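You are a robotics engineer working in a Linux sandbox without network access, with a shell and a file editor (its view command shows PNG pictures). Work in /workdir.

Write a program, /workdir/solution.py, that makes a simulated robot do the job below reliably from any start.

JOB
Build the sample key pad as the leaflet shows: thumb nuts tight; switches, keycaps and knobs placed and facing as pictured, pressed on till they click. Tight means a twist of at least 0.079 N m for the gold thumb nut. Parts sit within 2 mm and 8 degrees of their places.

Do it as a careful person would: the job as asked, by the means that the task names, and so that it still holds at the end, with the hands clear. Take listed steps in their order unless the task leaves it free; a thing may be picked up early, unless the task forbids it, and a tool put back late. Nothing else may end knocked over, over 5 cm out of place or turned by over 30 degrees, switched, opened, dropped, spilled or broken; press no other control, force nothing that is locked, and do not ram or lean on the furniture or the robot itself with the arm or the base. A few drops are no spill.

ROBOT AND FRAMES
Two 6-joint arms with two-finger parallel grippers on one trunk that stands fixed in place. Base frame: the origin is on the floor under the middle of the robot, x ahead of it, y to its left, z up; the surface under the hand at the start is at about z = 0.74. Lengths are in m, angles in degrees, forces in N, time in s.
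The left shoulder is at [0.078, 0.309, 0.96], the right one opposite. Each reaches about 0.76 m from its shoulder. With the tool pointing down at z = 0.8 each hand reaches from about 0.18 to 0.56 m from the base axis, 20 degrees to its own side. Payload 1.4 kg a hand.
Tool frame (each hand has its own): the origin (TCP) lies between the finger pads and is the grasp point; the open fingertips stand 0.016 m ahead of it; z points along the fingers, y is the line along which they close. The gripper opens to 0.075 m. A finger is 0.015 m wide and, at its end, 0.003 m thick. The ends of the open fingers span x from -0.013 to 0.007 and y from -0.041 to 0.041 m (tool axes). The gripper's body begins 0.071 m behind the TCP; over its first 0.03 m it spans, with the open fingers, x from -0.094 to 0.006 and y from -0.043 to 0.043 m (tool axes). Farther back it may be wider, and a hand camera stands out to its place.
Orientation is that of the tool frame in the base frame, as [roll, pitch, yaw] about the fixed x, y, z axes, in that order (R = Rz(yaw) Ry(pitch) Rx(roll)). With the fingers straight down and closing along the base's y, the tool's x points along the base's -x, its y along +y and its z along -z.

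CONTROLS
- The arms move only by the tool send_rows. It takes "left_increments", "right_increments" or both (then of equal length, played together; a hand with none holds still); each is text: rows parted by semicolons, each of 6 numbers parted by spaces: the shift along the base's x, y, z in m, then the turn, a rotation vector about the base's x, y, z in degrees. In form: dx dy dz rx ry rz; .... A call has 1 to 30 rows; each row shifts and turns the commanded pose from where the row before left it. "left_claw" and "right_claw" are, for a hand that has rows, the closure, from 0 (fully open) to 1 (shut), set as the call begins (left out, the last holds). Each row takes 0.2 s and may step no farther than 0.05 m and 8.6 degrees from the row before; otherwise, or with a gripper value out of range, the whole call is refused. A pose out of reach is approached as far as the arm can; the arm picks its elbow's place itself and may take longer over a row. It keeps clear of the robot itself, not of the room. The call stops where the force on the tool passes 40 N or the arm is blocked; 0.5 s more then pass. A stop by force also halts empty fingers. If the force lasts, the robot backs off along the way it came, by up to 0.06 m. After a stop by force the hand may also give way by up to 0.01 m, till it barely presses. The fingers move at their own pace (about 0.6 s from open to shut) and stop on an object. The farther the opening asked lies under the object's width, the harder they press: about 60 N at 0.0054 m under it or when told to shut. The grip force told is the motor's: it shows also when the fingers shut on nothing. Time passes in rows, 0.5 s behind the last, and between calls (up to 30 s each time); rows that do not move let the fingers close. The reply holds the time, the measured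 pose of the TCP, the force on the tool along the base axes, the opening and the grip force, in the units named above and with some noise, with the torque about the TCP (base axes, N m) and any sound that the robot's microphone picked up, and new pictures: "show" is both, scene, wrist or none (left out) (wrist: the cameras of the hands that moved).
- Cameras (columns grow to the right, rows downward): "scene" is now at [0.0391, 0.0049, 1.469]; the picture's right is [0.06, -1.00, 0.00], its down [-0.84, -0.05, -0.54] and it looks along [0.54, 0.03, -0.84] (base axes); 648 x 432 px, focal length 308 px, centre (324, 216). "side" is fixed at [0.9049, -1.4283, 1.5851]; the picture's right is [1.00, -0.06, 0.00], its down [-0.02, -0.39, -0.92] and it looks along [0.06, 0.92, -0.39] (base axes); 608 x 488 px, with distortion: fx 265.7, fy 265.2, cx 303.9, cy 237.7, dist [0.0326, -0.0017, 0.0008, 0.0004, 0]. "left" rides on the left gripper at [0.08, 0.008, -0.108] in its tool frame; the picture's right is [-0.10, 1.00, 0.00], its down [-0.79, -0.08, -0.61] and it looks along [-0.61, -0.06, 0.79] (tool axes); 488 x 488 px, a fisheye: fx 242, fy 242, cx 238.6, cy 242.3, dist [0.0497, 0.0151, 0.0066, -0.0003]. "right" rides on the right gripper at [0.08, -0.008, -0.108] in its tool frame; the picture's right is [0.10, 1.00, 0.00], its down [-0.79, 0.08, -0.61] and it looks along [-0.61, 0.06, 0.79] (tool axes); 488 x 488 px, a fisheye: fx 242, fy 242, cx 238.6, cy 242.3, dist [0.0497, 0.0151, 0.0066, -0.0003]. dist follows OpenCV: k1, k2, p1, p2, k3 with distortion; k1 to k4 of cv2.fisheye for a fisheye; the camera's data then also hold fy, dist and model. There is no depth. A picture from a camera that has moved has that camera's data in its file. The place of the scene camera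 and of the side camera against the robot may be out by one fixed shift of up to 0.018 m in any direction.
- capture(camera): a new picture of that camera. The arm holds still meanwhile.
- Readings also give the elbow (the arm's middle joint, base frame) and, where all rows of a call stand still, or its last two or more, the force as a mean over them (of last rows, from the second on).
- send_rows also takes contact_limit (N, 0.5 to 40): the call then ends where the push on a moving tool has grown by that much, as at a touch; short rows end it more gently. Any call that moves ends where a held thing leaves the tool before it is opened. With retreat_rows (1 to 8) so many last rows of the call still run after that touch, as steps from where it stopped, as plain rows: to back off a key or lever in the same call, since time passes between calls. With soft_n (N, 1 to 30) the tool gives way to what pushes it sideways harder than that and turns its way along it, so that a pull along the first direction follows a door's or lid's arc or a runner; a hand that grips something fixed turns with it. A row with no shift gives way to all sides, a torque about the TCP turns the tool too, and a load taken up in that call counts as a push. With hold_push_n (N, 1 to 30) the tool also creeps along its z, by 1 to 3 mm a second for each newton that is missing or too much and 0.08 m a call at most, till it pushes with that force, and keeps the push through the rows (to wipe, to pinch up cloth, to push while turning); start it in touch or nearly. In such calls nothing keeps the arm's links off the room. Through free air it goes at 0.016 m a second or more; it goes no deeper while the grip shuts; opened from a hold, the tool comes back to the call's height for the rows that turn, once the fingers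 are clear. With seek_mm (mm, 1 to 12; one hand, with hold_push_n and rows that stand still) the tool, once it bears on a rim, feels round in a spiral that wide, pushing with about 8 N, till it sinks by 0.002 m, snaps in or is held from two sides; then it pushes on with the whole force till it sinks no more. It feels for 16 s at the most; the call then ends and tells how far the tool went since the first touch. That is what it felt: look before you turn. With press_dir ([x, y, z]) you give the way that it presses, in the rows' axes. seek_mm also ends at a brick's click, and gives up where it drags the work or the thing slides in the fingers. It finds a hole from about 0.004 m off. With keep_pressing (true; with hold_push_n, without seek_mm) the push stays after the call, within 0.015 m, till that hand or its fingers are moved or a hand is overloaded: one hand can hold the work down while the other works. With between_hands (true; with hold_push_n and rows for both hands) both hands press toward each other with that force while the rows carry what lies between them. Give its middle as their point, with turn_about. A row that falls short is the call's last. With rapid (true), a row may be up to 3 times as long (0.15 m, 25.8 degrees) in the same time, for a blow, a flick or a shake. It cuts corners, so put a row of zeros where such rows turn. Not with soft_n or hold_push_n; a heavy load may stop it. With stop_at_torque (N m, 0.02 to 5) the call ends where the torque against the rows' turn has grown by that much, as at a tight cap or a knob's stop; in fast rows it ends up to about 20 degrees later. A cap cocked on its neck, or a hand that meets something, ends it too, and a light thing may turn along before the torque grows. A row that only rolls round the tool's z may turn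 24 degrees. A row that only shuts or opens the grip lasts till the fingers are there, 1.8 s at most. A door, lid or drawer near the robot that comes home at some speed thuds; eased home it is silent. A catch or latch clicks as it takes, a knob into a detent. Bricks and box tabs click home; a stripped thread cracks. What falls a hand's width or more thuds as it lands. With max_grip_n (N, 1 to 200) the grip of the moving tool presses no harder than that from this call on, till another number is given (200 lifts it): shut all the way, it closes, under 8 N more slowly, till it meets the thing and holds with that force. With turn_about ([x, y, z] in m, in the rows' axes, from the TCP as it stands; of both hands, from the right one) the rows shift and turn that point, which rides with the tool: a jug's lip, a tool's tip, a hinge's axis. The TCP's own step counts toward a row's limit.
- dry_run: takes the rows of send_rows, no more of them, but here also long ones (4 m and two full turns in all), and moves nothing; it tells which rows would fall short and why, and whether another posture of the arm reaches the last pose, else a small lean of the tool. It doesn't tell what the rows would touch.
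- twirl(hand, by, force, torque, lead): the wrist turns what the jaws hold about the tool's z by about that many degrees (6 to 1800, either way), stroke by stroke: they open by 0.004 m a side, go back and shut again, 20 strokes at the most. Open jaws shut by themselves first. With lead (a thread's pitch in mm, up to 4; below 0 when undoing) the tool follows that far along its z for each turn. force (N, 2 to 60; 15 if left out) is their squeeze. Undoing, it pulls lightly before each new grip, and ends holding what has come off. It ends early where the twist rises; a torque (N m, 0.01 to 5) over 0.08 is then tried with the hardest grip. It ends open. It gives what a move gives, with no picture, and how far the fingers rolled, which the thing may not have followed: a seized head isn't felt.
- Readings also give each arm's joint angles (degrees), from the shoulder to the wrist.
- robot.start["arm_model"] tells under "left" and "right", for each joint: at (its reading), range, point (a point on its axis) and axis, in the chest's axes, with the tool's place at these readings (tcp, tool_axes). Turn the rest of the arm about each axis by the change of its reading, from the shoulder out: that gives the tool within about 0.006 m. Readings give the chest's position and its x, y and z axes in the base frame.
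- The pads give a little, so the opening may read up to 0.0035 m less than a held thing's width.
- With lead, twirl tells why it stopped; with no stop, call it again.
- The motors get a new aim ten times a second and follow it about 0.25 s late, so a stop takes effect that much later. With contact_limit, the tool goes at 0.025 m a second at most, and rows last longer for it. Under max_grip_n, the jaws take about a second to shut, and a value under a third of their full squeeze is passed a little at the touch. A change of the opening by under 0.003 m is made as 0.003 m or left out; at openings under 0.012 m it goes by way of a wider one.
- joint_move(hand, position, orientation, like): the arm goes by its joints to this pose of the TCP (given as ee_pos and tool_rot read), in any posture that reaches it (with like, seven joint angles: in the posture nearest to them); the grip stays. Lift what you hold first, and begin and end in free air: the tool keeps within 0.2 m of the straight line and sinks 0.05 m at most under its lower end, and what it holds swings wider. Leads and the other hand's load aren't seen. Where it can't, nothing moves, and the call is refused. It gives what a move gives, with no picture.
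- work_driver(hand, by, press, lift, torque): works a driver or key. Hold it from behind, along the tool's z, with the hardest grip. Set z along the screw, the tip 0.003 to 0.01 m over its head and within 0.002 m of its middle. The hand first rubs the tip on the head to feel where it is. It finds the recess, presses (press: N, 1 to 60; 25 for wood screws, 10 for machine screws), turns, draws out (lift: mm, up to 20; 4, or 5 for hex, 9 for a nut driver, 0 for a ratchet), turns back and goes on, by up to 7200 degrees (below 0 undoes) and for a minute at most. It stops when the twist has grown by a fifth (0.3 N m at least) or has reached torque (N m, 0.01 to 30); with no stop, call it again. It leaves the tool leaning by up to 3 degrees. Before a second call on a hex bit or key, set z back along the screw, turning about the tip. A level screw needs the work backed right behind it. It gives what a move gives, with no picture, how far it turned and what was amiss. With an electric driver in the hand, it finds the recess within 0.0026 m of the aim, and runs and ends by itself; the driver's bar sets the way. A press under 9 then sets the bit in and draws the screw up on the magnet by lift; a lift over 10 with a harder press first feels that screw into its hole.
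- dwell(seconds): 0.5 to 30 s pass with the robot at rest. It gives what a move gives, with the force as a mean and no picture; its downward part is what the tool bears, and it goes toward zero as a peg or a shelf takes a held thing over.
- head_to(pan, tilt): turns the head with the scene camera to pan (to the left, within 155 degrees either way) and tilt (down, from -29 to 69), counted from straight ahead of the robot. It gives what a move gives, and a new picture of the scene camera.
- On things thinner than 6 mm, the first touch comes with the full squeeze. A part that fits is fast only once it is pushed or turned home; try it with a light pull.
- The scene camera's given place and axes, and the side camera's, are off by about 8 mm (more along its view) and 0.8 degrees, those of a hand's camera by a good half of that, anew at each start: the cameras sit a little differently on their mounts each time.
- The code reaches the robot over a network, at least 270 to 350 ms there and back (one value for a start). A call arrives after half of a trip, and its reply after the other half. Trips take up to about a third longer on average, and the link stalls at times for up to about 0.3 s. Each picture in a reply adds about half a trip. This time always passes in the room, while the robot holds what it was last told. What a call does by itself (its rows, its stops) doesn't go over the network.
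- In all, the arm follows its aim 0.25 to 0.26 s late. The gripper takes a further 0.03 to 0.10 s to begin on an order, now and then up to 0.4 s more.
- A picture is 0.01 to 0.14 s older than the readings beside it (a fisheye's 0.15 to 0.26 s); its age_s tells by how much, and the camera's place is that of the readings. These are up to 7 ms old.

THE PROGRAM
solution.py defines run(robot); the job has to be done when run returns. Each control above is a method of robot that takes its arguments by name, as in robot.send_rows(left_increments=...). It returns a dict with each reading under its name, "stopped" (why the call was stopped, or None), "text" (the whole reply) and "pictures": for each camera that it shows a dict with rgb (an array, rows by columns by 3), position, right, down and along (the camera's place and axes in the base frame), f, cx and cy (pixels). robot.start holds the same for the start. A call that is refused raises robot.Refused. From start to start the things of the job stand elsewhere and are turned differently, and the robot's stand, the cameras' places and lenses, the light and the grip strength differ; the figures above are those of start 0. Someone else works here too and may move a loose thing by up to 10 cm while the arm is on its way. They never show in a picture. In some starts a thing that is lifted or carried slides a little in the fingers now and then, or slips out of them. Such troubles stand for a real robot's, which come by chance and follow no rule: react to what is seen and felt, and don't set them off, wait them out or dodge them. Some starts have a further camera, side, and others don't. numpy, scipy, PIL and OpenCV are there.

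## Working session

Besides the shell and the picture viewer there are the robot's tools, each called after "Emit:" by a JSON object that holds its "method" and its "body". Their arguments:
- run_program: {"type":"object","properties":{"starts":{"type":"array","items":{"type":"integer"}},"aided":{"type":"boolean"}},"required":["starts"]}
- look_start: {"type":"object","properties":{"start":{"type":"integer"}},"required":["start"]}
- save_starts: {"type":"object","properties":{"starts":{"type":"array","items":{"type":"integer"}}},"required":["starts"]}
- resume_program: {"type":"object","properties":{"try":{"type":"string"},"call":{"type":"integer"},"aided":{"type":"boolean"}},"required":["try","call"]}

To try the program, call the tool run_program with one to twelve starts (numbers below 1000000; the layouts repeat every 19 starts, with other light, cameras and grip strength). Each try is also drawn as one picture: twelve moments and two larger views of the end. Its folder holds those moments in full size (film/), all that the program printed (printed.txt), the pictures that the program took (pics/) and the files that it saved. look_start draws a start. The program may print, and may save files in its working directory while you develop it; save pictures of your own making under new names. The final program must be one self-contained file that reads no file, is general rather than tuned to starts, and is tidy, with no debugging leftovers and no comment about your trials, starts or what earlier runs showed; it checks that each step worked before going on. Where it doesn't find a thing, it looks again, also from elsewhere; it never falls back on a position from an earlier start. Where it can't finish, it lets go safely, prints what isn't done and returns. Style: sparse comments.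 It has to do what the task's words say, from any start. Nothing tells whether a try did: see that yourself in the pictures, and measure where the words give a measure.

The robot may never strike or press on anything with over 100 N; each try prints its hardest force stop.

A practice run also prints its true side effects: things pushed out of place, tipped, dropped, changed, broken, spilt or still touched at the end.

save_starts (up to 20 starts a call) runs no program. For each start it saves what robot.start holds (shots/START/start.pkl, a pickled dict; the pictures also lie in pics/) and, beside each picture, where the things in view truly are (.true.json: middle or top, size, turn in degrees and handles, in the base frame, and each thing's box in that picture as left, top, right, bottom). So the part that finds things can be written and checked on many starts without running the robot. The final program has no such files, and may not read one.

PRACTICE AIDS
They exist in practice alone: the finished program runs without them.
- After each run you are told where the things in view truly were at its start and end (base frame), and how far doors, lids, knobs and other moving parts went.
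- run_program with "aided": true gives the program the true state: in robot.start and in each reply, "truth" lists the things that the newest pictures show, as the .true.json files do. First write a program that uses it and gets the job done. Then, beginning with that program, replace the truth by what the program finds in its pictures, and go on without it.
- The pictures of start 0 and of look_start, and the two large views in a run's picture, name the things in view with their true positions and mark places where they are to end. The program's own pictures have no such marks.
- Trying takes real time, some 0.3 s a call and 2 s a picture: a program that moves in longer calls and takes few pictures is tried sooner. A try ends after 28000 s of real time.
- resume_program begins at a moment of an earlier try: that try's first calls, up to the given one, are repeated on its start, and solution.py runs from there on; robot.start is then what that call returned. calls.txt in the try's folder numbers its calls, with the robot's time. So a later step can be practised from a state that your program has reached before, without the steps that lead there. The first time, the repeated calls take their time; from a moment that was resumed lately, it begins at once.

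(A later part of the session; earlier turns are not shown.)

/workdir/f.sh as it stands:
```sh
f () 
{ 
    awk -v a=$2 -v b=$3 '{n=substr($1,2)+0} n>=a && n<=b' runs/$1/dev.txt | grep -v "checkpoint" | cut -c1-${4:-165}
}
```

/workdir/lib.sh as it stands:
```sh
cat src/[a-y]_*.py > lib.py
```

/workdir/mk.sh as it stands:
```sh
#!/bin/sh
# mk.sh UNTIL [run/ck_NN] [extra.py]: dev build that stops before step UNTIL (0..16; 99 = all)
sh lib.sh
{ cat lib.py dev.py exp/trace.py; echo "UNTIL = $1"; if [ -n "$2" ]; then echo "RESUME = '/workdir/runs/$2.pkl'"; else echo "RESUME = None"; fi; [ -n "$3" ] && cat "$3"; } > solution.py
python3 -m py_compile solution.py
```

Emit:
{"method": "resume_program", "body": {"try": "051_start122", "call": 347, "aided": true}}

```text
start 122: the program ran to its end; ended at 1306 s after 252 calls; force stops 0; side effects: none; picture: runs/053_start122/film.png
truly, at the start (base frame, m): key pad base middle [0.435, 0.22, 0.755], turned 152.0 degrees; key pad board middle [0.413, 0.471, 0.76], turned 90.0 degrees; switch plate middle [0.522, 0.456, 0.758], turned -106.0 degrees; gold thumb nut middle [0.314, 0.15, 0.747], turned -112.0 degrees; plain silver knob middle [0.59, 0.312, 0.748], turned 174.0 degrees; gold thumb nut middle [0.344, -0.066, 0.747], turned 173.0 degrees; plain silver knob middle [0.622, 0.094, 0.748], turned 5.0 degrees; red key switch middle [0.543, 0.12, 0.748], turned -37.0 degrees; brown key switch middle [0.428, 0.328, 0.748], turned 112.0 degrees; blue key switch middle [0.561, -0.135, 0.748], turned -147.0 degrees; yellow key switch middle [0.384, -0.055, 0.747], turned -89.0 degrees; white back keycap middle [0.475, -0.104, 0.745], turned -24.0 degrees; green play keycap middle [0.359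, 0.056, 0.745], turned 114.0 degrees; orange pause keycap middle [0.484, 0.066, 0.745], turned -14.0 degrees; grey skip keycap middle [0.578, 0.253, 0.745], turned -161.0 degrees; battery cover middle [0.445, -0.515, 0.82], turned -90.0 degrees
truly, at the end (base frame, m): key pad base middle [0.316, -0.012, 0.755], turned 89.0 degrees; key pad board middle [0.316, -0.012, 0.766], turned 89.0 degrees; switch plate middle [0.316, -0.013, 0.76], turned 88.0 degrees; gold thumb nut middle [0.318, 0.073, 0.77], turned -67.0 degrees; plain silver knob middle [0.59, 0.312, 0.748], turned 174.0 degrees; gold thumb nut middle [0.314, -0.097, 0.77], turned -17.0 degrees; plain silver knob middle [0.622, 0.094, 0.748], turned 5.0 degrees; red key switch middle [0.314, -0.071, 0.766], turned -1.0 degrees; blue key switch middle [0.315, -0.033, 0.766], turned 178.0 degrees; yellow key switch middle [0.316, -0.014, 0.766], turned 178.0 degrees; white back keycap middle [0.314, -0.071, 0.775], turned 88.0 degrees; green play keycap middle [0.315, -0.052, 0.775], turned 89.0 degrees; orange pause keycap middle [0.315, -0.033, 0.775], turned -92.0 degrees; grey skip keycap middle [0.578, 0.253, 0.745], turned -161.0 degrees; battery cover middle [0.445, -0.515, 0.82], turned -90.0 degrees; red thumb nut middle [0.445, -0.572, 0.842], turned -90.0 degrees
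calls 599 pictures 110 sim 1305.7 MB 167 cpu 38 real 659
```

```bash
cd /workdir && . ./f.sh; f 053_start122 441 600 170 | grep -v "held q\|    try\|press\|grip miss" | head -70
```

```text
[441 986s]   peck aim [0. 4. 0.] landed [ 0.5  2.4 -0. ] over rim 0.8 Fz 6.3
[442 986s]     pad ('q 0.52', array([ 0.2, -0. , -0.5,  0. , -0. ,  0.2]))
[442 986s]     pad ('q 0.49', array([-0.4, -0. ,  1. ,  0. ,  0.1, -0.1]))
[442 986s]   sight T vis 5.1 layer [ 0.1  0.  -0.3] part [ 0.4  2.8  4.  -0.5 -0.4  0.1]
[443 990s]   peck aim [-0.2  0.5  0. ] landed [-0.2  0.  -0.4] over rim -3.5 Fz 4.9
[448 998s]     pad ('q 0.55', array([-0.4,  0.2, -0.2, -0. ,  0. , -0.2]))
[448 998s]     pad ('q 0.52', array([-0.4, -0. ,  1. ,  0. ,  0.2, -0. ]))
[448 998s]   sight  vis 0.3 layer [-0.1  0.1 -0.1] part [ 0.2 -0.2 -0.7  0.2 -1.2 -0.7]
[451 1004s]   PUSH
[455 1011s]    >> send_rows heard: snap
[457 1015s] === STEP cap white -58.0
[457 1015s] plan white cap tilt 0 right at [470. -90. 757.] swing -49 tilt 0 clash 0 direct
[459 1021s]   confirm white cap True pics 1 q 0.66 moved [ 1.2 -0.7  0.1 -0.1  0.2 -0.3]
[464 1029s]   grip True w 17.2 off [-0.7 -0.1 -0.5  0.2  1.4  1. ]
[466 1036s]     pad ('q 0.54', array([-0.4,  2. , -0.3, -0.1, -0. , -1.9]))
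[466 1036s]   sight  vis 18.8 layer [-0.   0.2  0.2] part [ 0.8 -2.  18.8  0.4  0.1  2.6]
[467 1040s]   peck aim [1.8 5.  0. ] landed [ 1.   5.2 -0.3] over rim 0.7 Fz 9.3
[468 1040s]     pad ('q 0.47', array([ 0.4, -0.5, -0.9,  0.1, -0.5, -0.1]))
[468 1040s]     pad ('q 0.43', array([-1.1, -0.7,  2.1, -0. ,  0.1, -0.1]))
[468 1040s]   sight T vis 5.4 layer [-1.   0.1 -0.1] part [1.9 5.6 3.3 0.  0.6 0.2]
[469 1045s]   peck aim [ 0.5 -0.1  0. ] landed [-0.1 -0.4 -0.3] over rim -2.3 Fz 4.9
[470 1047s]    >> send_rows heard: snap
[473 1052s] plan base tilt 0 right at [321.   8. 757.] swing 39 tilt 0 clash 0 direct
[475 1055s]   confirm base True pics 1 q 0.55 moved [-0.5 -0.8  1.5 -0.4  0.3  0.3]
[480 1063s]   grip True w 48.8 off [-2.  -0.2  0.5 -1.3 -0.1 -0. ]
[488 1075s]   confirm base True pics 2 q 0.58 moved [ 0.   0.7  6.2  1.   2.  -0.3]
[488 1075s]   put base [-0.8  0.1  5.3  1.1  2.5 -0.4]
[488 1075s] SHOVED
[488 1075s] === STEP cap green -38.95
[488 1075s] plan green cap tilt 0 left at [485.  20. 756.] swing -84 tilt 0 clash 0 direct
[492 1092s]   confirm green cap True pics 1 q 0.68 moved [-1.  -1.5  0.6  0.1 -0.   0.1]
[497 1100s]   grip True w 16.8 off [-0.8 -0.2 -0.5 -0.3 -0.1  0.6]
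[499 1104s]     pad None
[500 1104s]     pad None
[501 1104s]     pad None
[502 1104s]     pad None
[502 1104s]   SEARCH base
[530 1153s]   found base [0.37 0.08 0.76] tilt 1 [([0.38, 0.07, 0.759], 108.0, 3)]
[530 1153s]   STUCK the base has been moved
[538 1172s]   confirm green cap True pics 1 q 0.70 moved [-1.2 -0.5  0.  -0.  -0.1  0.3]
[538 1172s]   put green cap [-0.5 -3.2  0.  -0.  -0.1  0.5]
[538 1172s] === STEP cap green -38.95
[538 1172s] site [0.32 0.  ] -90.0 []
[545 1188s]   census []
[545 1188s] site [0.32 0.  ] -90.0 []
[545 1188s] plan base tilt 0 right at [363.  98. 760.] swing 56 tilt 14 clash 0 direct
[548 1197s]   confirm base True pics 2 q 0.58 moved [ 1.1 -1.   4.2 -0.2  1.8 -0.5]
[555 1209s]   grip True w 48.8 off [-0.8  0.  -0.8 -1.  -0.7  0.3]
[562 1222s]   confirm base True pics 1 q 0.57 moved [ 0.3  1.2  2.8  0.4 -0.1  0.2]
[562 1222s]   put base [-3.8  7.2  0.8  0.4 -0.1  0.3]
[562 1222s] plan green cap tilt 0 left at [450. 148. 757.] swing -98 tilt 0 clash 0 direct
[565 1236s]   confirm green cap True pics 1 q 0.74 moved [-0.3 -0.1 -0.   0.1 -0.   0.4]
[570 1243s]   grip True w 16.8 off [ 0.2  0.1 -0.6 -0.4  0.3 -0.4]
[572 1248s]     pad ('q 0.61', array([-1.8,  1.5,  2.9, -0. ,  0.5, -0.1]))
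[572 1248s]   sight  vis 16.0 layer [-0.   0.1 -0. ] part [ 1.   0.2 16.   0.6 -0.4  0.3]
[573 1252s]   peck aim [1.8 5.  0. ] landed [ 2.8  7.1 -0.3] over rim 0.2 Fz 6.9
[574 1252s]     pad ('q 0.66', array([ 0.9, -1.8, -1.1,  0.1,  0.4,  0.3]))
[574 1252s]     pad ('q 0.60', array([ 0.4, -0. ,  0.9,  0. , -0.2, -0.1]))
[574 1252s]   sight T vis 4.3 layer [ 0.1  0.2 -0.1] part [ 1.5  9.1  3.3  0.  -0.4 -1.5]
[575 1256s]   peck aim [-0.  -0.6  0. ] landed [ 0.6 -0.  -0. ] over rim -2.0 Fz 3.3
[577 1259s]     pad ('q 0.55', array([-1.1,  1.8, -0.8, -0.1, -0.2, -0.1]))
[577 1259s]     pad ('q 0.51', array([ 0.5, -0.1,  1. ,  0. , -0.4, -0.1]))
[577 1259s]   sight T vis 1.7 layer [ 0.1  0.2 -0.2] part [ 0.6 -0.6  0.7  0.2  0.5  0.7]
[580 1266s]    >> send_rows heard: snap
[583 1271s] === STEP cap orange -19.9
[583 1271s] plan orange cap tilt 0 left at [474.  79. 757.] swing 16 tilt 0 clash 0 direct
[585 1276s]   confirm orange cap True pics 1 q 0.70 moved [0.9 0.5 0.  0.  0.2 0.6]
[590 1284s]   grip True w 16.8 off [-2.1 -0.  -0.6  0.   1.3  0.3]
[592 1290s]     pad ('q 0.58', array([-1.3,  1.1,  3.4, -0. ,  0.3,  0. ]))
[592 1290s]   sight  vis 16.1 layer [ 0.2 -0.2 -0.1] part [ 1.8  1.8 16.1  0.1 -0.5  0.4]
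```

```bash
cd /workdir && sh mk.sh 99 && cp -r src src_054
```

```text
(no output)
```

Emit:
{"method": "run_program", "body": {"starts": [152,153,154,155,156,157,160,161,164,167,169,170], "aided": true}}

```text
start 152: the program ran to its end; ended at 1195 s after 560 calls; force stops 1, the hardest at 40 N; side effects: none; picture: runs/054_start152/film.png
truly, at the start (base frame, m): key pad base middle [0.454, 0.014, 0.755], turned -9.0 degrees; key pad board middle [0.417, 0.297, 0.752], turned -115.0 degrees; switch plate middle [0.582, 0.289, 0.758], turned -89.0 degrees; gold thumb nut middle [0.418, -0.159, 0.747], turned 106.0 degrees; plain silver knob middle [0.54, -0.168, 0.748], turned -33.0 degrees; gold thumb nut middle [0.605, -0.203, 0.747], turned -24.0 degrees; plain silver knob middle [0.396, -0.222, 0.748], turned -45.0 degrees; red key switch middle [0.69, -0.264, 0.748], turned -80.0 degrees; brown key switch middle [0.584, -0.06, 0.748], turned 172.0 degrees; blue key switch middle [0.351, -0.207, 0.748], turned 69.0 degrees; yellow key switch middle [0.682, -0.153, 0.748], turned 113.0 degrees; green play keycap middle [0.518, 0.192, 0.745], turned -55.0 degrees; orange pause keycap middle [0.607, 0.101, 0.745], turned -157.0 degrees; grey skip keycap middle [0.485, -0.274, 0.745], turned 59.0 degrees; corroded grey battery middle [0.61, -0.46, 0.766], turned -90.0 degrees
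truly, at the end (base frame, m): key pad base middle [0.301, -0.005, 0.755], turned -91.0 degrees; key pad board middle [0.301, -0.005, 0.766], turned -91.0 degrees; switch plate middle [0.301, -0.005, 0.76], turned -91.0 degrees; gold thumb nut middle [0.303, 0.08, 0.77], turned -118.0 degrees; plain silver knob middle [0.3, -0.061, 0.773], turned 132.0 degrees; gold thumb nut middle [0.3, -0.09, 0.77], turned 99.0 degrees; plain silver knob middle [0.3, -0.033, 0.773], turned 44.0 degrees; blue key switch middle [0.301, 0.015, 0.766], turned 179.0 degrees; yellow key switch middle [0.301, -0.004, 0.766], turned 178.0 degrees; white back keycap middle [0.302, 0.053, 0.775], turned -91.0 degrees; green play keycap middle [0.301, 0.034, 0.775], turned -92.0 degrees; orange pause keycap middle [0.301, 0.015, 0.775], turned 89.0 degrees; grey skip keycap middle [0.301, -0.004, 0.775], turned -89.0 degrees; battery cover middle [0.495, -0.665, 0.82], turned -90.0 degrees; red thumb nut middle [0.495, -0.722, 0.842], turned -90.0 degrees; corroded grey battery middle [0.61, -0.46, 0.766], turned -90.0 degrees
calls 560 pictures 184 sim 1194.7 MB 174 cpu 83 real 1844

start 153: the program ran to its end; ended at 1237 s after 553 calls; force stops 0; side effects: none; picture: runs/054_start153/film.png
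truly, at the start (base frame, m): key pad base middle [0.376, 0.066, 0.755], turned -3.0 degrees; key pad board middle [0.398, 0.402, 0.753], turned 88.0 degrees; switch plate middle [0.488, 0.346, 0.746], turned -92.0 degrees; gold thumb nut middle [0.504, 0.207, 0.747], turned 48.0 degrees; plain silver knob middle [0.533, -0.024, 0.748], turned -116.0 degrees; gold thumb nut middle [0.559, -0.092, 0.747], turned 26.0 degrees; plain silver knob middle [0.339, -0.196, 0.748], turned 109.0 degrees; red key switch middle [0.585, -0.186, 0.748], turned -145.0 degrees; brown key switch middle [0.573, 0.1, 0.748], turned -84.0 degrees; blue key switch middle [0.533, 0.132, 0.748], turned 81.0 degrees; yellow key switch middle [0.444, 0.183, 0.748], turned 158.0 degrees; white back keycap middle [0.269, -0.197, 0.745], turned 121.0 degrees; green play keycap middle [0.405, 0.253, 0.745], turned 6.0 degrees; orange pause keycap middle [0.382, 0.196, 0.745], turned 136.0 degrees; grey skip keycap middle [0.36, -0.009, 0.745], turned -54.0 degrees; leaflet middle [0.755, 0.146, 0.873], turned -92.0 degrees
truly, at the end (base frame, m): key pad base middle [0.318, 0.0, 0.755], turned -93.0 degrees; key pad board middle [0.318, 0.0, 0.766], turned -93.0 degrees; switch plate middle [0.318, 0.001, 0.76], turned -93.0 degrees; gold thumb nut middle [0.322, 0.085, 0.77], turned 75.0 degrees; plain silver knob middle [0.315, -0.056, 0.773], turned 132.0 degrees; gold thumb nut middle [0.314, -0.085, 0.77], turned -127.0 degrees; plain silver knob middle [0.316, -0.028, 0.773], turned -154.0 degrees; red key switch middle [0.321, 0.058, 0.766], turned 176.0 degrees; brown key switch middle [0.32, 0.039, 0.766], turned 87.0 degrees; blue key switch middle [0.319, 0.02, 0.766], turned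 -93.0 degrees; yellow key switch middle [0.318, 0.001, 0.766], turned -4.0 degrees; white back keycap middle [0.321, 0.058, 0.775], turned -94.0 degrees; green play keycap middle [0.32, 0.039, 0.775], turned -93.0 degrees; orange pause keycap middle [0.319, 0.02, 0.775], turned 87.0 degrees; grey skip keycap middle [0.318, 0.001, 0.775], turned -92.0 degrees; battery cover middle [0.445, -0.615, 0.82], turned -90.0 degrees
calls 553 pictures 190 sim 1236.8 MB 173 cpu 81 real 1896

start 154: the program ran to its end; ended at 1334 s after 630 calls; force stops 0; side effects: none; picture: runs/054_start154/film.png
truly, at the start (base frame, m): key pad base middle [0.49, 0.041, 0.755], turned -95.0 degrees; key pad board middle [0.358, 0.063, 0.755], turned 120.0 degrees; switch plate middle [0.533, 0.252, 0.758], turned -93.0 degrees; gold thumb nut middle [0.465, 0.166, 0.747], turned 81.0 degrees; plain silver knob middle [0.233, -0.081, 0.748], turned 71.0 degrees; gold thumb nut middle [0.551, 0.016, 0.747], turned 142.0 degrees; plain silver knob middle [0.582, -0.036, 0.748], turned 60.0 degrees; red key switch middle [0.56, -0.141, 0.748], turned 76.0 degrees; brown key switch middle [0.283, -0.228, 0.748], turned 21.0 degrees; blue key switch middle [0.254, -0.137, 0.748], turned 173.0 degrees; yellow key switch middle [0.569, -0.241, 0.748], turned -118.0 degrees; white back keycap middle [0.378, 0.091, 0.745], turned 129.0 degrees; green play keycap middle [0.325, -0.115, 0.745], turned -11.0 degrees; orange pause keycap middle [0.575, 0.085, 0.745], turned -74.0 degrees; grey skip keycap middle [0.411, 0.034, 0.745], turned 71.0 degrees
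truly, at the end (base frame, m): key pad base middle [0.322, 0.009, 0.755], turned -86.0 degrees; key pad board middle [0.322, 0.009, 0.766], turned -86.0 degrees; switch plate middle [0.322, 0.009, 0.76], turned -86.0 degrees; gold thumb nut middle [0.317, 0.093, 0.77], turned -118.0 degrees; plain silver knob middle [0.324, -0.019, 0.773], turned -13.0 degrees; gold thumb nut middle [0.328, -0.076, 0.77], turned 157.0 degrees; plain silver knob middle [0.325, -0.047, 0.773], turned 154.0 degrees; red key switch middle [0.318, 0.067, 0.766], turned 94.0 degrees; brown key switch middle [0.319, 0.048, 0.766], turned 4.0 degrees; blue key switch middle [0.32, 0.029, 0.766], turned -177.0 degrees; yellow key switch middle [0.322, 0.01, 0.766], turned -86.0 degrees; white back keycap middle [0.318, 0.067, 0.775], turned -86.0 degrees; green play keycap middle [0.319, 0.048, 0.775], turned -86.0 degrees; orange pause keycap middle [0.32, 0.029, 0.775], turned 93.0 degrees; grey skip keycap middle [0.322, 0.01, 0.775], turned -87.0 degrees; corroded grey battery middle [0.56, -0.51, 0.766], turned -90.0 degrees
calls 630 pictures 216 sim 1333.7 MB 174 cpu 87 real 2020

start 155: the program ran to its end; ended at 1312 s after 597 calls; force stops 0; side effects: none; picture: runs/054_start155/film.png
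truly, at the start (base frame, m): key pad base middle [0.475, 0.132, 0.755], turned -82.0 degrees; key pad board middle [0.347, 0.288, 0.75], turned -68.0 degrees; switch plate middle [0.515, 0.35, 0.758], turned -92.0 degrees; gold thumb nut middle [0.397, 0.109, 0.747], turned -91.0 degrees; plain silver knob middle [0.571, -0.11, 0.748], turned 73.0 degrees; gold thumb nut middle [0.572, -0.048, 0.747], turned 154.0 degrees; plain silver knob middle [0.618, 0.091, 0.748], turned -164.0 degrees; red key switch middle [0.26, -0.146, 0.748], turned -67.0 degrees; brown key switch middle [0.301, -0.062, 0.748], turned -121.0 degrees; blue key switch middle [0.603, 0.044, 0.748], turned -10.0 degrees; yellow key switch middle [0.395, -0.219, 0.748], turned -109.0 degrees; white back keycap middle [0.331, 0.152, 0.745], turned 46.0 degrees; green play keycap middle [0.285, 0.0, 0.745], turned -143.0 degrees; orange pause keycap middle [0.543, 0.004, 0.745], turned 100.0 degrees; grey skip keycap middle [0.305, 0.097, 0.745], turned -178.0 degrees; corroded grey battery middle [0.56, -0.41, 0.766], turned -90.0 degrees
truly, at the end (base frame, m): key pad base middle [0.343, -0.016, 0.755], turned -81.0 degrees; key pad board middle [0.342, -0.016, 0.766], turned -81.0 degrees; switch plate middle [0.342, -0.015, 0.76], turned -81.0 degrees; gold thumb nut middle [0.329, 0.068, 0.77], turned -68.0 degrees; plain silver knob middle [0.347, -0.044, 0.773], turned 44.0 degrees; gold thumb nut middle [0.356, -0.1, 0.77], turned -76.0 degrees; plain silver knob middle [0.351, -0.072, 0.773], turned 113.0 degrees; red key switch middle [0.333, 0.042, 0.766], turned 8.0 degrees; brown key switch middle [0.336, 0.023, 0.766], turned -80.0 degrees; blue key switch middle [0.339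, 0.004, 0.766], turned -171.0 degrees; yellow key switch middle [0.342, -0.014, 0.766], turned -81.0 degrees; white back keycap middle [0.333, 0.042, 0.775], turned -81.0 degrees; green play keycap middle [0.336, 0.023, 0.775], turned -82.0 degrees; orange pause keycap middle [0.339, 0.004, 0.775], turned -81.0 degrees; grey skip keycap middle [0.342, -0.014, 0.775], turned -81.0 degrees; battery cover middle [0.445, -0.615, 0.82], turned -90.0 degrees
calls 597 pictures 202 sim 1312.3 MB 176 cpu 77 real 1910

start 156: the program ran to its end; ended at 1194 s after 539 calls; force stops 0; side effects: none; picture: runs/054_start156/film.png
truly, at the start (base frame, m): key pad base middle [0.48, 0.135, 0.755], turned -90.0 degrees; key pad board middle [0.394, 0.345, 0.753], turned 26.0 degrees; switch plate middle [0.53, 0.36, 0.758], turned -90.0 degrees; gold thumb nut middle [0.601, -0.184, 0.747], turned 32.0 degrees; plain silver knob middle [0.6, 0.168, 0.748], turned -76.0 degrees; gold thumb nut middle [0.34, 0.165, 0.747], turned -59.0 degrees; plain silver knob middle [0.488, -0.144, 0.748], turned 105.0 degrees; red key switch middle [0.508, -0.014, 0.748], turned -140.0 degrees; brown key switch middle [0.394, 0.168, 0.748], turned -75.0 degrees; blue key switch middle [0.406, -0.008, 0.752], turned -12.0 degrees; yellow key switch middle [0.534, 0.23, 0.748], turned -142.0 degrees; white back keycap middle [0.34, 0.117, 0.745], turned 156.0 degrees; green play keycap middle [0.363, 0.043, 0.745], turned -159.0 degrees; orange pause keycap middle [0.616, -0.048, 0.745], turned -33.0 degrees; grey skip keycap middle [0.625, -0.147, 0.745], turned 170.0 degrees; corroded grey battery middle [0.56, -0.41, 0.766], turned -90.0 degrees
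truly, at the end (base frame, m): key pad base middle [0.317, -0.014, 0.755], turned -91.0 degrees; key pad board middle [0.317, -0.014, 0.766], turned -91.0 degrees; switch plate middle [0.318, -0.013, 0.76], turned -91.0 degrees; gold thumb nut middle [0.316, -0.099, 0.77], turned 140.0 degrees; plain silver knob middle [0.316, -0.07, 0.773], turned -167.0 degrees; gold thumb nut middle [0.319, 0.071, 0.77], turned -5.0 degrees; plain silver knob middle [0.317, -0.042, 0.773], turned 133.0 degrees; yellow key switch middle [0.318, -0.012, 0.766], turned 89.0 degrees; white back keycap middle [0.318, 0.045, 0.775], turned -90.0 degrees; green play keycap middle [0.318, 0.026, 0.775], turned -91.0 degrees; orange pause keycap middle [0.318, 0.007, 0.775], turned 89.0 degrees; grey skip keycap middle [0.318, -0.012, 0.775], turned -92.0 degrees; battery cover middle [0.445, -0.615, 0.82], turned -90.0 degrees; red thumb nut middle [0.445, -0.672, 0.842], turned -90.0 degrees; small backup supply middle [0.445, -0.645, 0.791], turned -90.0 degrees; corroded grey battery middle [0.56, -0.41, 0.766], turned -90.0 degrees
calls 539 pictures 185 sim 1194.3 MB 171 cpu 88 real 1869

start 157: the program ran to its end; ended at 1272 s after 558 calls; force stops 0; side effects: none; picture: runs/054_start157/film.png
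truly, at the start (base frame, m): key pad base middle [0.549, -0.017, 0.755], turned -175.0 degrees; key pad board middle [0.347, -0.017, 0.75], turned -46.0 degrees; switch plate middle [0.493, 0.251, 0.758], turned -72.0 degrees; gold thumb nut middle [0.49, -0.09, 0.747], turned -151.0 degrees; plain silver knob middle [0.559, -0.346, 0.748], turned -26.0 degrees; gold thumb nut middle [0.541, -0.139, 0.747], turned 42.0 degrees; plain silver knob middle [0.614, -0.135, 0.748], turned -61.0 degrees; red key switch middle [0.699, -0.229, 0.748], turned -24.0 degrees; brown key switch middle [0.486, -0.277, 0.748], turned -167.0 degrees; blue key switch middle [0.518, 0.043, 0.748], turned 142.0 degrees; yellow key switch middle [0.598, -0.254, 0.748], turned 108.0 degrees; white back keycap middle [0.475, -0.329, 0.745], turned 124.0 degrees; green play keycap middle [0.291, -0.061, 0.745], turned 151.0 degrees; orange pause keycap middle [0.52, -0.217, 0.745], turned -102.0 degrees; grey skip keycap middle [0.561, -0.177, 0.745], turned 135.0 degrees; battery cover middle [0.445, -0.715, 0.82], turned -90.0 degrees
truly, at the end (base frame, m): key pad base middle [0.331, -0.006, 0.755], turned 99.0 degrees; key pad board middle [0.332, -0.006, 0.766], turned 99.0 degrees; switch plate middle [0.332, -0.006, 0.76], turned 99.0 degrees; gold thumb nut middle [0.345, -0.089, 0.77], turned -116.0 degrees; plain silver knob middle [0.323, 0.05, 0.773], turned -9.0 degrees; gold thumb nut middle [0.318, 0.078, 0.77], turned -113.0 degrees; plain silver knob middle [0.327, 0.022, 0.773], turned 32.0 degrees; red key switch middle [0.341, -0.063, 0.766], turned 9.0 degrees; brown key switch middle [0.338, -0.045, 0.766], turned -81.0 degrees; blue key switch middle [0.335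, -0.026, 0.766], turned -172.0 degrees; yellow key switch middle [0.332, -0.007, 0.766], turned -171.0 degrees; white back keycap middle [0.341, -0.063, 0.775], turned 99.0 degrees; green play keycap middle [0.338, -0.045, 0.775], turned 99.0 degrees; orange pause keycap middle [0.335, -0.026, 0.775], turned -81.0 degrees; grey skip keycap middle [0.332, -0.007, 0.775], turned 98.0 degrees; battery cover middle [0.445, -0.715, 0.82], turned -90.0 degrees
calls 558 pictures 185 sim 1272.1 MB 173 cpu 94 real 1886

start 160: the program ran to its end; ended at 1653 s after 815 calls; force stops 0; side effects: none; picture: runs/054_start160/film.png
truly, at the start (base frame, m): key pad base middle [0.435, 0.22, 0.755], turned 152.0 degrees; key pad board middle [0.413, 0.471, 0.76], turned 90.0 degrees; switch plate middle [0.522, 0.456, 0.758], turned -106.0 degrees; gold thumb nut middle [0.314, 0.15, 0.747], turned -112.0 degrees; plain silver knob middle [0.59, 0.312, 0.748], turned 174.0 degrees; gold thumb nut middle [0.344, -0.066, 0.747], turned 173.0 degrees; plain silver knob middle [0.622, 0.094, 0.748], turned 5.0 degrees; brown key switch middle [0.428, 0.328, 0.748], turned 112.0 degrees; blue key switch middle [0.561, -0.135, 0.748], turned -147.0 degrees; yellow key switch middle [0.384, -0.055, 0.747], turned -89.0 degrees; white back keycap middle [0.475, -0.104, 0.745], turned -24.0 degrees; green play keycap middle [0.359, 0.056, 0.745], turned 114.0 degrees; orange pause keycap middle [0.484, 0.066, 0.745], turned -14.0 degrees; grey skip keycap middle [0.578, 0.253, 0.745], turned -161.0 degrees; corroded grey battery middle [0.56, -0.31, 0.766], turned -90.0 degrees
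truly, at the end (base frame, m): key pad base middle [0.329, -0.002, 0.755], turned 89.0 degrees; key pad board middle [0.33, -0.002, 0.766], turned 89.0 degrees; switch plate middle [0.329, -0.002, 0.76], turned 89.0 degrees; gold thumb nut middle [0.331, 0.083, 0.77], turned -86.0 degrees; plain silver knob middle [0.331, 0.054, 0.773], turned -16.0 degrees; gold thumb nut middle [0.328, -0.087, 0.77], turned -128.0 degrees; plain silver knob middle [0.33, 0.026, 0.773], turned -97.0 degrees; red key switch middle [0.328, -0.06, 0.766], turned -2.0 degrees; blue key switch middle [0.329, -0.022, 0.766], turned 179.0 degrees; yellow key switch middle [0.329, -0.003, 0.766], turned 179.0 degrees; white back keycap middle [0.328, -0.06, 0.775], turned 88.0 degrees; green play keycap middle [0.329, -0.041, 0.775], turned 88.0 degrees; orange pause keycap middle [0.329, -0.022, 0.775], turned -91.0 degrees; grey skip keycap middle [0.329, -0.003, 0.775], turned 89.0 degrees; battery cover middle [0.445, -0.515, 0.82], turned -90.0 degrees; red thumb nut middle [0.445, -0.572, 0.842], turned -90.0 degrees
calls 815 pictures 362 sim 1653.1 MB 180 cpu 136 real 2167

start 161: the program ran to its end; ended at 1202 s after 535 calls; force stops 0; side effects: none; picture: runs/054_start161/film.png
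truly, at the start (base frame, m): key pad base middle [0.53, 0.085, 0.755], turned -90.0 degrees; key pad board middle [0.372, 0.176, 0.75], turned -179.0 degrees; switch plate middle [0.568, 0.312, 0.758], turned -88.0 degrees; gold thumb nut middle [0.447, 0.075, 0.747], turned 5.0 degrees; plain silver knob middle [0.428, 0.129, 0.748], turned 152.0 degrees; gold thumb nut middle [0.391, -0.043, 0.747], turned 144.0 degrees; plain silver knob middle [0.559, -0.075, 0.748], turned 78.0 degrees; red key switch middle [0.453, 0.034, 0.748], turned 174.0 degrees; brown key switch middle [0.386, 0.019, 0.748], turned -71.0 degrees; blue key switch middle [0.601, -0.045, 0.748], turned -117.0 degrees; yellow key switch middle [0.42, -0.083, 0.748], turned -109.0 degrees; white back keycap middle [0.603, -0.266, 0.745], turned -99.0 degrees; green play keycap middle [0.541, -0.169, 0.745], turned 146.0 degrees; orange pause keycap middle [0.593, 0.005, 0.745], turned -105.0 degrees; grey skip keycap middle [0.347, 0.095, 0.745], turned -108.0 degrees
truly, at the end (base frame, m): key pad base middle [0.34, -0.028, 0.755], turned -96.0 degrees; key pad board middle [0.34, -0.027, 0.766], turned -96.0 degrees; switch plate middle [0.34, -0.028, 0.76], turned -96.0 degrees; gold thumb nut middle [0.349, 0.057, 0.77], turned 40.0 degrees; plain silver knob middle [0.337, -0.055, 0.773], turned 56.0 degrees; gold thumb nut middle [0.331, -0.112, 0.77], turned -98.0 degrees; plain silver knob middle [0.334, -0.083, 0.773], turned -112.0 degrees; yellow key switch middle [0.34, -0.027, 0.766], turned -6.0 degrees; white back keycap middle [0.346, 0.029, 0.775], turned -97.0 degrees; green play keycap middle [0.344, 0.01, 0.775], turned -97.0 degrees; orange pause keycap middle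 [0.342, -0.009, 0.775], turned 84.0 degrees; grey skip keycap middle [0.34, -0.027, 0.775], turned -96.0 degrees; battery cover middle [0.495, -0.665, 0.82], turned -90.0 degrees; red thumb nut middle [0.495, -0.722, 0.842], turned -90.0 degrees; corroded grey battery middle [0.61, -0.46, 0.766], turned -90.0 degrees; small backup supply middle [0.495, -0.695, 0.791], turned -90.0 degrees
calls 535 pictures 190 sim 1201.9 MB 171 cpu 95 real 1833

start 164: the program ran to its end; ended at 1244 s after 571 calls; force stops 0; side effects: none; picture: runs/054_start164/film.png
truly, at the start (base frame, m): key pad base middle [0.377, 0.059, 0.755], turned 46.0 degrees; key pad board middle [0.389, 0.292, 0.752], turned -90.0 degrees; switch plate middle [0.503, 0.262, 0.755], turned -97.0 degrees; gold thumb nut middle [0.596, 0.16, 0.747], turned 173.0 degrees; plain silver knob middle [0.517, -0.237, 0.748], turned -66.0 degrees; gold thumb nut middle [0.618, -0.241, 0.747], turned -166.0 degrees; plain silver knob middle [0.479, -0.06, 0.748], turned 107.0 degrees; red key switch middle [0.538, 0.057, 0.748], turned 9.0 degrees; brown key switch middle [0.664, -0.22, 0.748], turned -95.0 degrees; blue key switch middle [0.348, -0.247, 0.748], turned -175.0 degrees; yellow key switch middle [0.572, -0.312, 0.748], turned -121.0 degrees; white back keycap middle [0.288, -0.12, 0.745], turned -137.0 degrees; green play keycap middle [0.599, -0.204, 0.745], turned -100.0 degrees; orange pause keycap middle [0.367, -0.105, 0.745], turned 165.0 degrees; grey skip keycap middle [0.274, -0.259, 0.745], turned 127.0 degrees; battery cover middle [0.445, -0.715, 0.82], turned -90.0 degrees
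truly, at the end (base frame, m): key pad base middle [0.315, 0.001, 0.755], turned -91.0 degrees; key pad board middle [0.314, 0.002, 0.766], turned -91.0 degrees; switch plate middle [0.315, 0.002, 0.76], turned -91.0 degrees; gold thumb nut middle [0.316, 0.086, 0.77], turned -155.0 degrees; plain silver knob middle [0.313, -0.054, 0.773], turned -68.0 degrees; gold thumb nut middle [0.313, -0.084, 0.77], turned -80.0 degrees; plain silver knob middle [0.314, -0.026, 0.773], turned 68.0 degrees; red key switch middle [0.315, 0.06, 0.766], turned 179.0 degrees; brown key switch middle [0.315, 0.041, 0.766], turned -90.0 degrees; blue key switch middle [0.315, 0.022, 0.766], turned -91.0 degrees; yellow key switch middle [0.315, 0.003, 0.766], turned -90.0 degrees; white back keycap middle [0.315, 0.06, 0.775], turned -91.0 degrees; green play keycap middle [0.315, 0.041, 0.775], turned -91.0 degrees; orange pause keycap middle [0.315, 0.022, 0.775], turned -91.0 degrees; grey skip keycap middle [0.315, 0.003, 0.775], turned -91.0 degrees; battery cover middle [0.445, -0.715, 0.82], turned -90.0 degrees
calls 571 pictures 190 sim 1243.4 MB 171 cpu 86 real 1910

start 167: the program ran to its end; ended at 1376 s after 639 calls; force stops 0; side effects: none; picture: runs/054_start167/film.png
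truly, at the start (base frame, m): key pad base middle [0.48, 0.035, 0.755], turned -90.0 degrees; key pad board middle [0.353, 0.051, 0.75], turned -86.0 degrees; switch plate middle [0.498, 0.27, 0.753], turned -89.0 degrees; gold thumb nut middle [0.604, 0.081, 0.747], turned 94.0 degrees; plain silver knob middle [0.548, -0.137, 0.748], turned -4.0 degrees; gold thumb nut middle [0.253, -0.211, 0.747], turned 141.0 degrees; plain silver knob middle [0.5, -0.226, 0.748], turned -9.0 degrees; red key switch middle [0.567, -0.352, 0.748], turned 100.0 degrees; brown key switch middle [0.294, 0.057, 0.748], turned 110.0 degrees; blue key switch middle [0.466, -0.159, 0.748], turned -19.0 degrees; yellow key switch middle [0.597, -0.228, 0.748], turned -96.0 degrees; white back keycap middle [0.586, 0.036, 0.745], turned -116.0 degrees; green play keycap middle [0.428, -0.029, 0.745], turned 22.0 degrees; orange pause keycap middle [0.419, 0.09, 0.745], turned 137.0 degrees; grey skip keycap middle [0.629, -0.005, 0.745], turned -140.0 degrees; corroded grey battery middle [0.56, -0.51, 0.766], turned -90.0 degrees
truly, at the end (base frame, m): key pad base middle [0.332, 0.002, 0.755], turned -101.0 degrees; key pad board middle [0.332, 0.003, 0.766], turned -101.0 degrees; switch plate middle [0.332, 0.002, 0.76], turned -101.0 degrees; gold thumb nut middle [0.347, 0.086, 0.77], turned 150.0 degrees; plain silver knob middle [0.326, -0.025, 0.773], turned -28.0 degrees; gold thumb nut middle [0.316, -0.081, 0.77], turned -95.0 degrees; plain silver knob middle [0.321, -0.052, 0.773], turned 79.0 degrees; blue key switch middle [0.335, 0.022, 0.766], turned 79.0 degrees; yellow key switch middle [0.332, 0.003, 0.766], turned 79.0 degrees; white back keycap middle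 [0.343, 0.059, 0.775], turned -101.0 degrees; green play keycap middle [0.339, 0.041, 0.775], turned -102.0 degrees; orange pause keycap middle [0.335, 0.022, 0.775], turned 80.0 degrees; grey skip keycap middle [0.332, 0.003, 0.775], turned -102.0 degrees; corroded grey battery middle [0.56, -0.51, 0.766], turned -90.0 degrees; battery cover middle [0.445, -0.715, 0.82], turned -90.0 degrees; red thumb nut middle [0.445, -0.772, 0.842], turned -90.0 degrees
calls 639 pictures 239 sim 1376.3 MB 179 cpu 91 real 1909

start 169: the program ran to its end; ended at 1458 s after 710 calls; force stops 0; side effects: none; picture: runs/054_start169/film.png
truly, at the start (base frame, m): key pad base middle [0.41, 0.171, 0.755], turned 77.0 degrees; key pad board middle [0.656, 0.364, 0.75], turned -82.0 degrees; switch plate middle [0.558, 0.299, 0.756], turned -89.0 degrees; gold thumb nut middle [0.367, 0.022, 0.747], turned -169.0 degrees; plain silver knob middle [0.538, -0.315, 0.748], turned -76.0 degrees; gold thumb nut middle [0.618, 0.14, 0.747], turned -107.0 degrees; plain silver knob middle [0.628, 0.052, 0.748], turned -100.0 degrees; red key switch middle [0.484, 0.099, 0.748], turned 5.0 degrees; brown key switch middle [0.542, 0.094, 0.748], turned 57.0 degrees; blue key switch middle [0.326, 0.094, 0.748], turned 65.0 degrees; yellow key switch middle [0.583, 0.082, 0.748], turned 168.0 degrees; white back keycap middle [0.308, 0.003, 0.745], turned -83.0 degrees; green play keycap middle [0.37, -0.075, 0.745], turned -26.0 degrees; orange pause keycap middle [0.501, -0.007, 0.745], turned -62.0 degrees; grey skip keycap middle [0.676, -0.258, 0.745], turned -34.0 degrees; battery cover middle [0.495, -0.665, 0.82], turned -90.0 degrees
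truly, at the end (base frame, m): key pad base middle [0.373, 0.052, 0.755], turned -92.0 degrees; key pad board middle [0.373, 0.051, 0.766], turned -93.0 degrees; switch plate middle [0.373, 0.052, 0.76], turned -93.0 degrees; gold thumb nut middle [0.376, 0.136, 0.77], turned -115.0 degrees; plain silver knob middle [0.37, -0.004, 0.773], turned -43.0 degrees; gold thumb nut middle [0.369, -0.033, 0.77], turned -76.0 degrees; plain silver knob middle [0.372, 0.024, 0.773], turned 162.0 degrees; yellow key switch middle [0.373, 0.053, 0.766], turned -2.0 degrees; white back keycap middle [0.376, 0.11, 0.775], turned -93.0 degrees; green play keycap middle [0.375, 0.091, 0.775], turned -93.0 degrees; orange pause keycap middle [0.374, 0.072, 0.775], turned 87.0 degrees; grey skip keycap middle [0.373, 0.053, 0.775], turned -93.0 degrees; battery cover middle [0.495, -0.665, 0.82], turned -90.0 degrees; red thumb nut middle [0.495, -0.722, 0.842], turned -90.0 degrees; corroded grey battery middle [0.61, -0.46, 0.766], turned -90.0 degrees; small backup supply middle [0.495, -0.695, 0.791], turned -90.0 degrees
calls 710 pictures 265 sim 1458.2 MB 174 cpu 105 real 2066

start 170: the program ran to its end; ended at 1184 s after 542 calls; force stops 0; side effects: none; picture: runs/054_start170/film.png
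truly, at the start (base frame, m): key pad base middle [0.305, 0.241, 0.755], turned -46.0 degrees; key pad board middle [0.342, 0.038, 0.75], turned -152.0 degrees; switch plate middle [0.488, 0.266, 0.752], turned -86.0 degrees; gold thumb nut middle [0.489, 0.076, 0.747], turned -26.0 degrees; plain silver knob middle [0.373, -0.119, 0.748], turned -146.0 degrees; gold thumb nut middle [0.289, -0.073, 0.747], turned 110.0 degrees; plain silver knob middle [0.293, -0.219, 0.748], turned 144.0 degrees; red key switch middle [0.496, -0.021, 0.748], turned -132.0 degrees; brown key switch middle [0.628, -0.161, 0.748], turned 176.0 degrees; blue key switch middle [0.541, -0.22, 0.748], turned -1.0 degrees; yellow key switch middle [0.465, -0.056, 0.748], turned -75.0 degrees; white back keycap middle [0.583, -0.17, 0.745], turned -106.0 degrees; green play keycap middle [0.619, -0.254, 0.745], turned -42.0 degrees; orange pause keycap middle [0.368, -0.229, 0.745], turned 167.0 degrees; grey skip keycap middle [0.553, -0.297, 0.745], turned -142.0 degrees; corroded grey battery middle [0.56, -0.51, 0.766], turned -90.0 degrees
truly, at the end (base frame, m): key pad base middle [0.319, -0.007, 0.755], turned -76.0 degrees; key pad board middle [0.318, -0.006, 0.766], turned -76.0 degrees; switch plate middle [0.318, -0.006, 0.76], turned -76.0 degrees; gold thumb nut middle [0.339, -0.089, 0.77], turned -3.0 degrees; plain silver knob middle [0.325, -0.034, 0.773], turned -67.0 degrees; gold thumb nut middle [0.299, 0.076, 0.77], turned 146.0 degrees; plain silver knob middle [0.331, -0.061, 0.773], turned -129.0 degrees; red key switch middle [0.304, 0.05, 0.766], turned -167.0 degrees; brown key switch middle [0.309, 0.032, 0.766], turned -166.0 degrees; blue key switch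 middle [0.313, 0.013, 0.766], turned 14.0 degrees; yellow key switch middle [0.318, -0.005, 0.766], turned -77.0 degrees; white back keycap middle [0.304, 0.05, 0.775], turned -77.0 degrees; green play keycap middle [0.309, 0.032, 0.775], turned -77.0 degrees; orange pause keycap middle [0.313, 0.013, 0.775], turned -77.0 degrees; grey skip keycap middle [0.318, -0.005, 0.775], turned -76.0 degrees; corroded grey battery middle [0.56, -0.51, 0.766], turned -90.0 degrees
calls 542 pictures 198 sim 1183.6 MB 189 cpu 108 real 1880
```

```bash
cd /workdir; export OMP_NUM_THREADS=1 OPENBLAS_NUM_THREADS=1; python3 sm.py 054 7 | cut -c1-220
```

```text
start 152 (L0) 1195s OK grips 22 | 1p 1p 2p/1.3,1.9(14) 2p/1.5,1.6(19) 2p/18N 3p/24N 2p/24N 2p/18N 2p/11N 2p/11N 2p/18N 2p/24N 2p/24N 2p/24N
      [321 717s] >> send_rows stopped in row 6 (left hand): the force on the tool passed its limit at 40 N (the read 
start 153 (L1) 1237s OK grips 19 | 2p 1p 3p/-1.4,-1.8(19) 6p/1.4,1.8(15) 2p/24N 4p/11N 2p/18N 2p/5N 2p/18N 2p/24N 2p/24N 2p/11N 2p/11N 3p/24N
      [49 109s] confirm grey cap False pics 4 q 0.02 moved [0. 0. 0. 0. 0. 0.] 
      [49 109s] SEARCH grey cap 
      [488 1098s] >> send_rows stopped in row 10 (right hand): the held thing left the tool; the commanded pose is n 
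      [489 1100s] STUCK the right arm was stopped on its way 
      [489 1100s] SEARCH silver knob 
start 154 (L2) 1334s OK grips 24 | 2p 1p 3p/-1.5,-1.7(16) 7p/-1.6,-1.6(20) 2p/11N 3p/24N 2p/18N 2p/5N 2p/18N 2p/24N 2p/24N 2p/11N 2p/18N 2p/18N
      [167 322s] >> send_rows stopped in row 13 (left hand): the held thing left the tool; the commanded pose is now 
      [168 323s] STUCK the left arm was stopped on its way 
      [168 323s] SEARCH gold nut 
      [396 849s] >> send_rows heard: pop 
start 155 (L3) 1312s OK grips 22 | 1p 3p 4p/-1.6,-1.8(17) 3p/1.5,1.5(16) 2p/24N 2p/24N 3p/24N 2p/11N 2p/24N 2p/11N 2p/18N 2p/18N 3p/18N 2p/24N
start 156 (L4) 1194s OK grips 21 | 2p 2p 4p/-1.7,-1.6(16) 3p/1.4,1.9(17) 2p/18N 3p/24N 2p/24N 3p/18N 2p/18N 2p/11N 2p/18N 3p/11N 2p/18N 3p/18N
start 157 (L5) 1272s OK grips 21 | 2p 3p 2p/1.5,2.2(21) 2p/1.2,1.9(19) 2p/18N 2p/18N 2p/18N 2p/24N 2p/24N 2p/24N 2p/18N 2p/11N 2p/18N 2p/11N
      [360 853s] STUCK the right arm cannot reach there 
start 160 (L8) 1653s OK grips 21 | 3p 1p 2p/1.7,1.6(15) 2p/-1.6,-1.6(19) 2p/24N 2p/24N 2p/18N 2p/18N 2p/24N 2p/18N 2p/24N 2p/24N 2p/24N 2p/11N
      [132 276s] confirm board False pics 4 q 0.31 moved [0. 0. 0. 0. 0. 0.] 
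      [132 276s] SEARCH board 
      [239 447s] STUCK cannot find the board 
      [239 447s] SEARCH board 
      [337 597s] STUCK cannot find the board 
      [337 597s] SEARCH board 
      [568 1147s] SEARCH yellow switch 
start 161 (L9) 1202s OK grips 19 | 1p 1p 4p/-1.6,-1.5(14) 4p/1.3,1.8(15) 3p/29N 2p/24N 2p/18N 2p/18N 2p/11N 2p/18N 2p/18N 2p/18N 2p/24N 2p/18N
      [134 284s] STUCK no hand can get at the plate 
      [134 284s] SEARCH plate 
start 164 (L12) 1243s OK grips 22 | 1p 2p 3p/-1.6,-1.5(17) 3p/1.4,1.8(15) 2p/24N 2p 2p/24N 3p/24N 2p/18N 2p/18N 2p/24N 2p/18N 3p/18N 4p/11N
      [108 231s] >> send_rows stopped in row 8 (left hand): the held thing left the tool; the commanded pose is now  
      [109 232s] STUCK the left arm was stopped on its way 
      [109 232s] SEARCH board 
start 167 (L15) 1376s OK grips 21 | 1p 1p 3p/-1.5,-1.7(16) 3p/1.4,1.7(18) 4p/11N 2p/24N 2p/24N 2p/11N 2p/24N 2p/24N 2p/18N 2p/11N 2p/18N 2p/24N
      [387 859s] SEARCH blue switch 
start 169 (L17) 1458s OK grips 21 | 1p 1p 4p/-1.3,-1.8(17) 4p/-1.4,-1.9(19) 2p/24N 3p/24N 3p/18N 4p/24N 2p/18N 2p/18N 2p/11N 3p/24N 4p/24N 2p/18N
      [47 112s] confirm gold nut False pics 4 q 0.00 moved [0. 0. 0. 0. 0. 0.] 
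      [47 112s] SEARCH gold nut 
start 170 (L18) 1184s OK grips 20 | 1p 1p 2p/1.3,1.7(15) 2p/1.6,1.7(16) 2p/18N 2p/24N 2p/24N 2p/18N 2p/18N 2p/24N 2p/18N 2p/18N 2p/18N 3p/18N
      [214 488s] confirm gold nut False pics 4 q 0.03 moved [0. 0. 0. 0. 0. 0.] 
      [214 488s] SEARCH gold nut 
```

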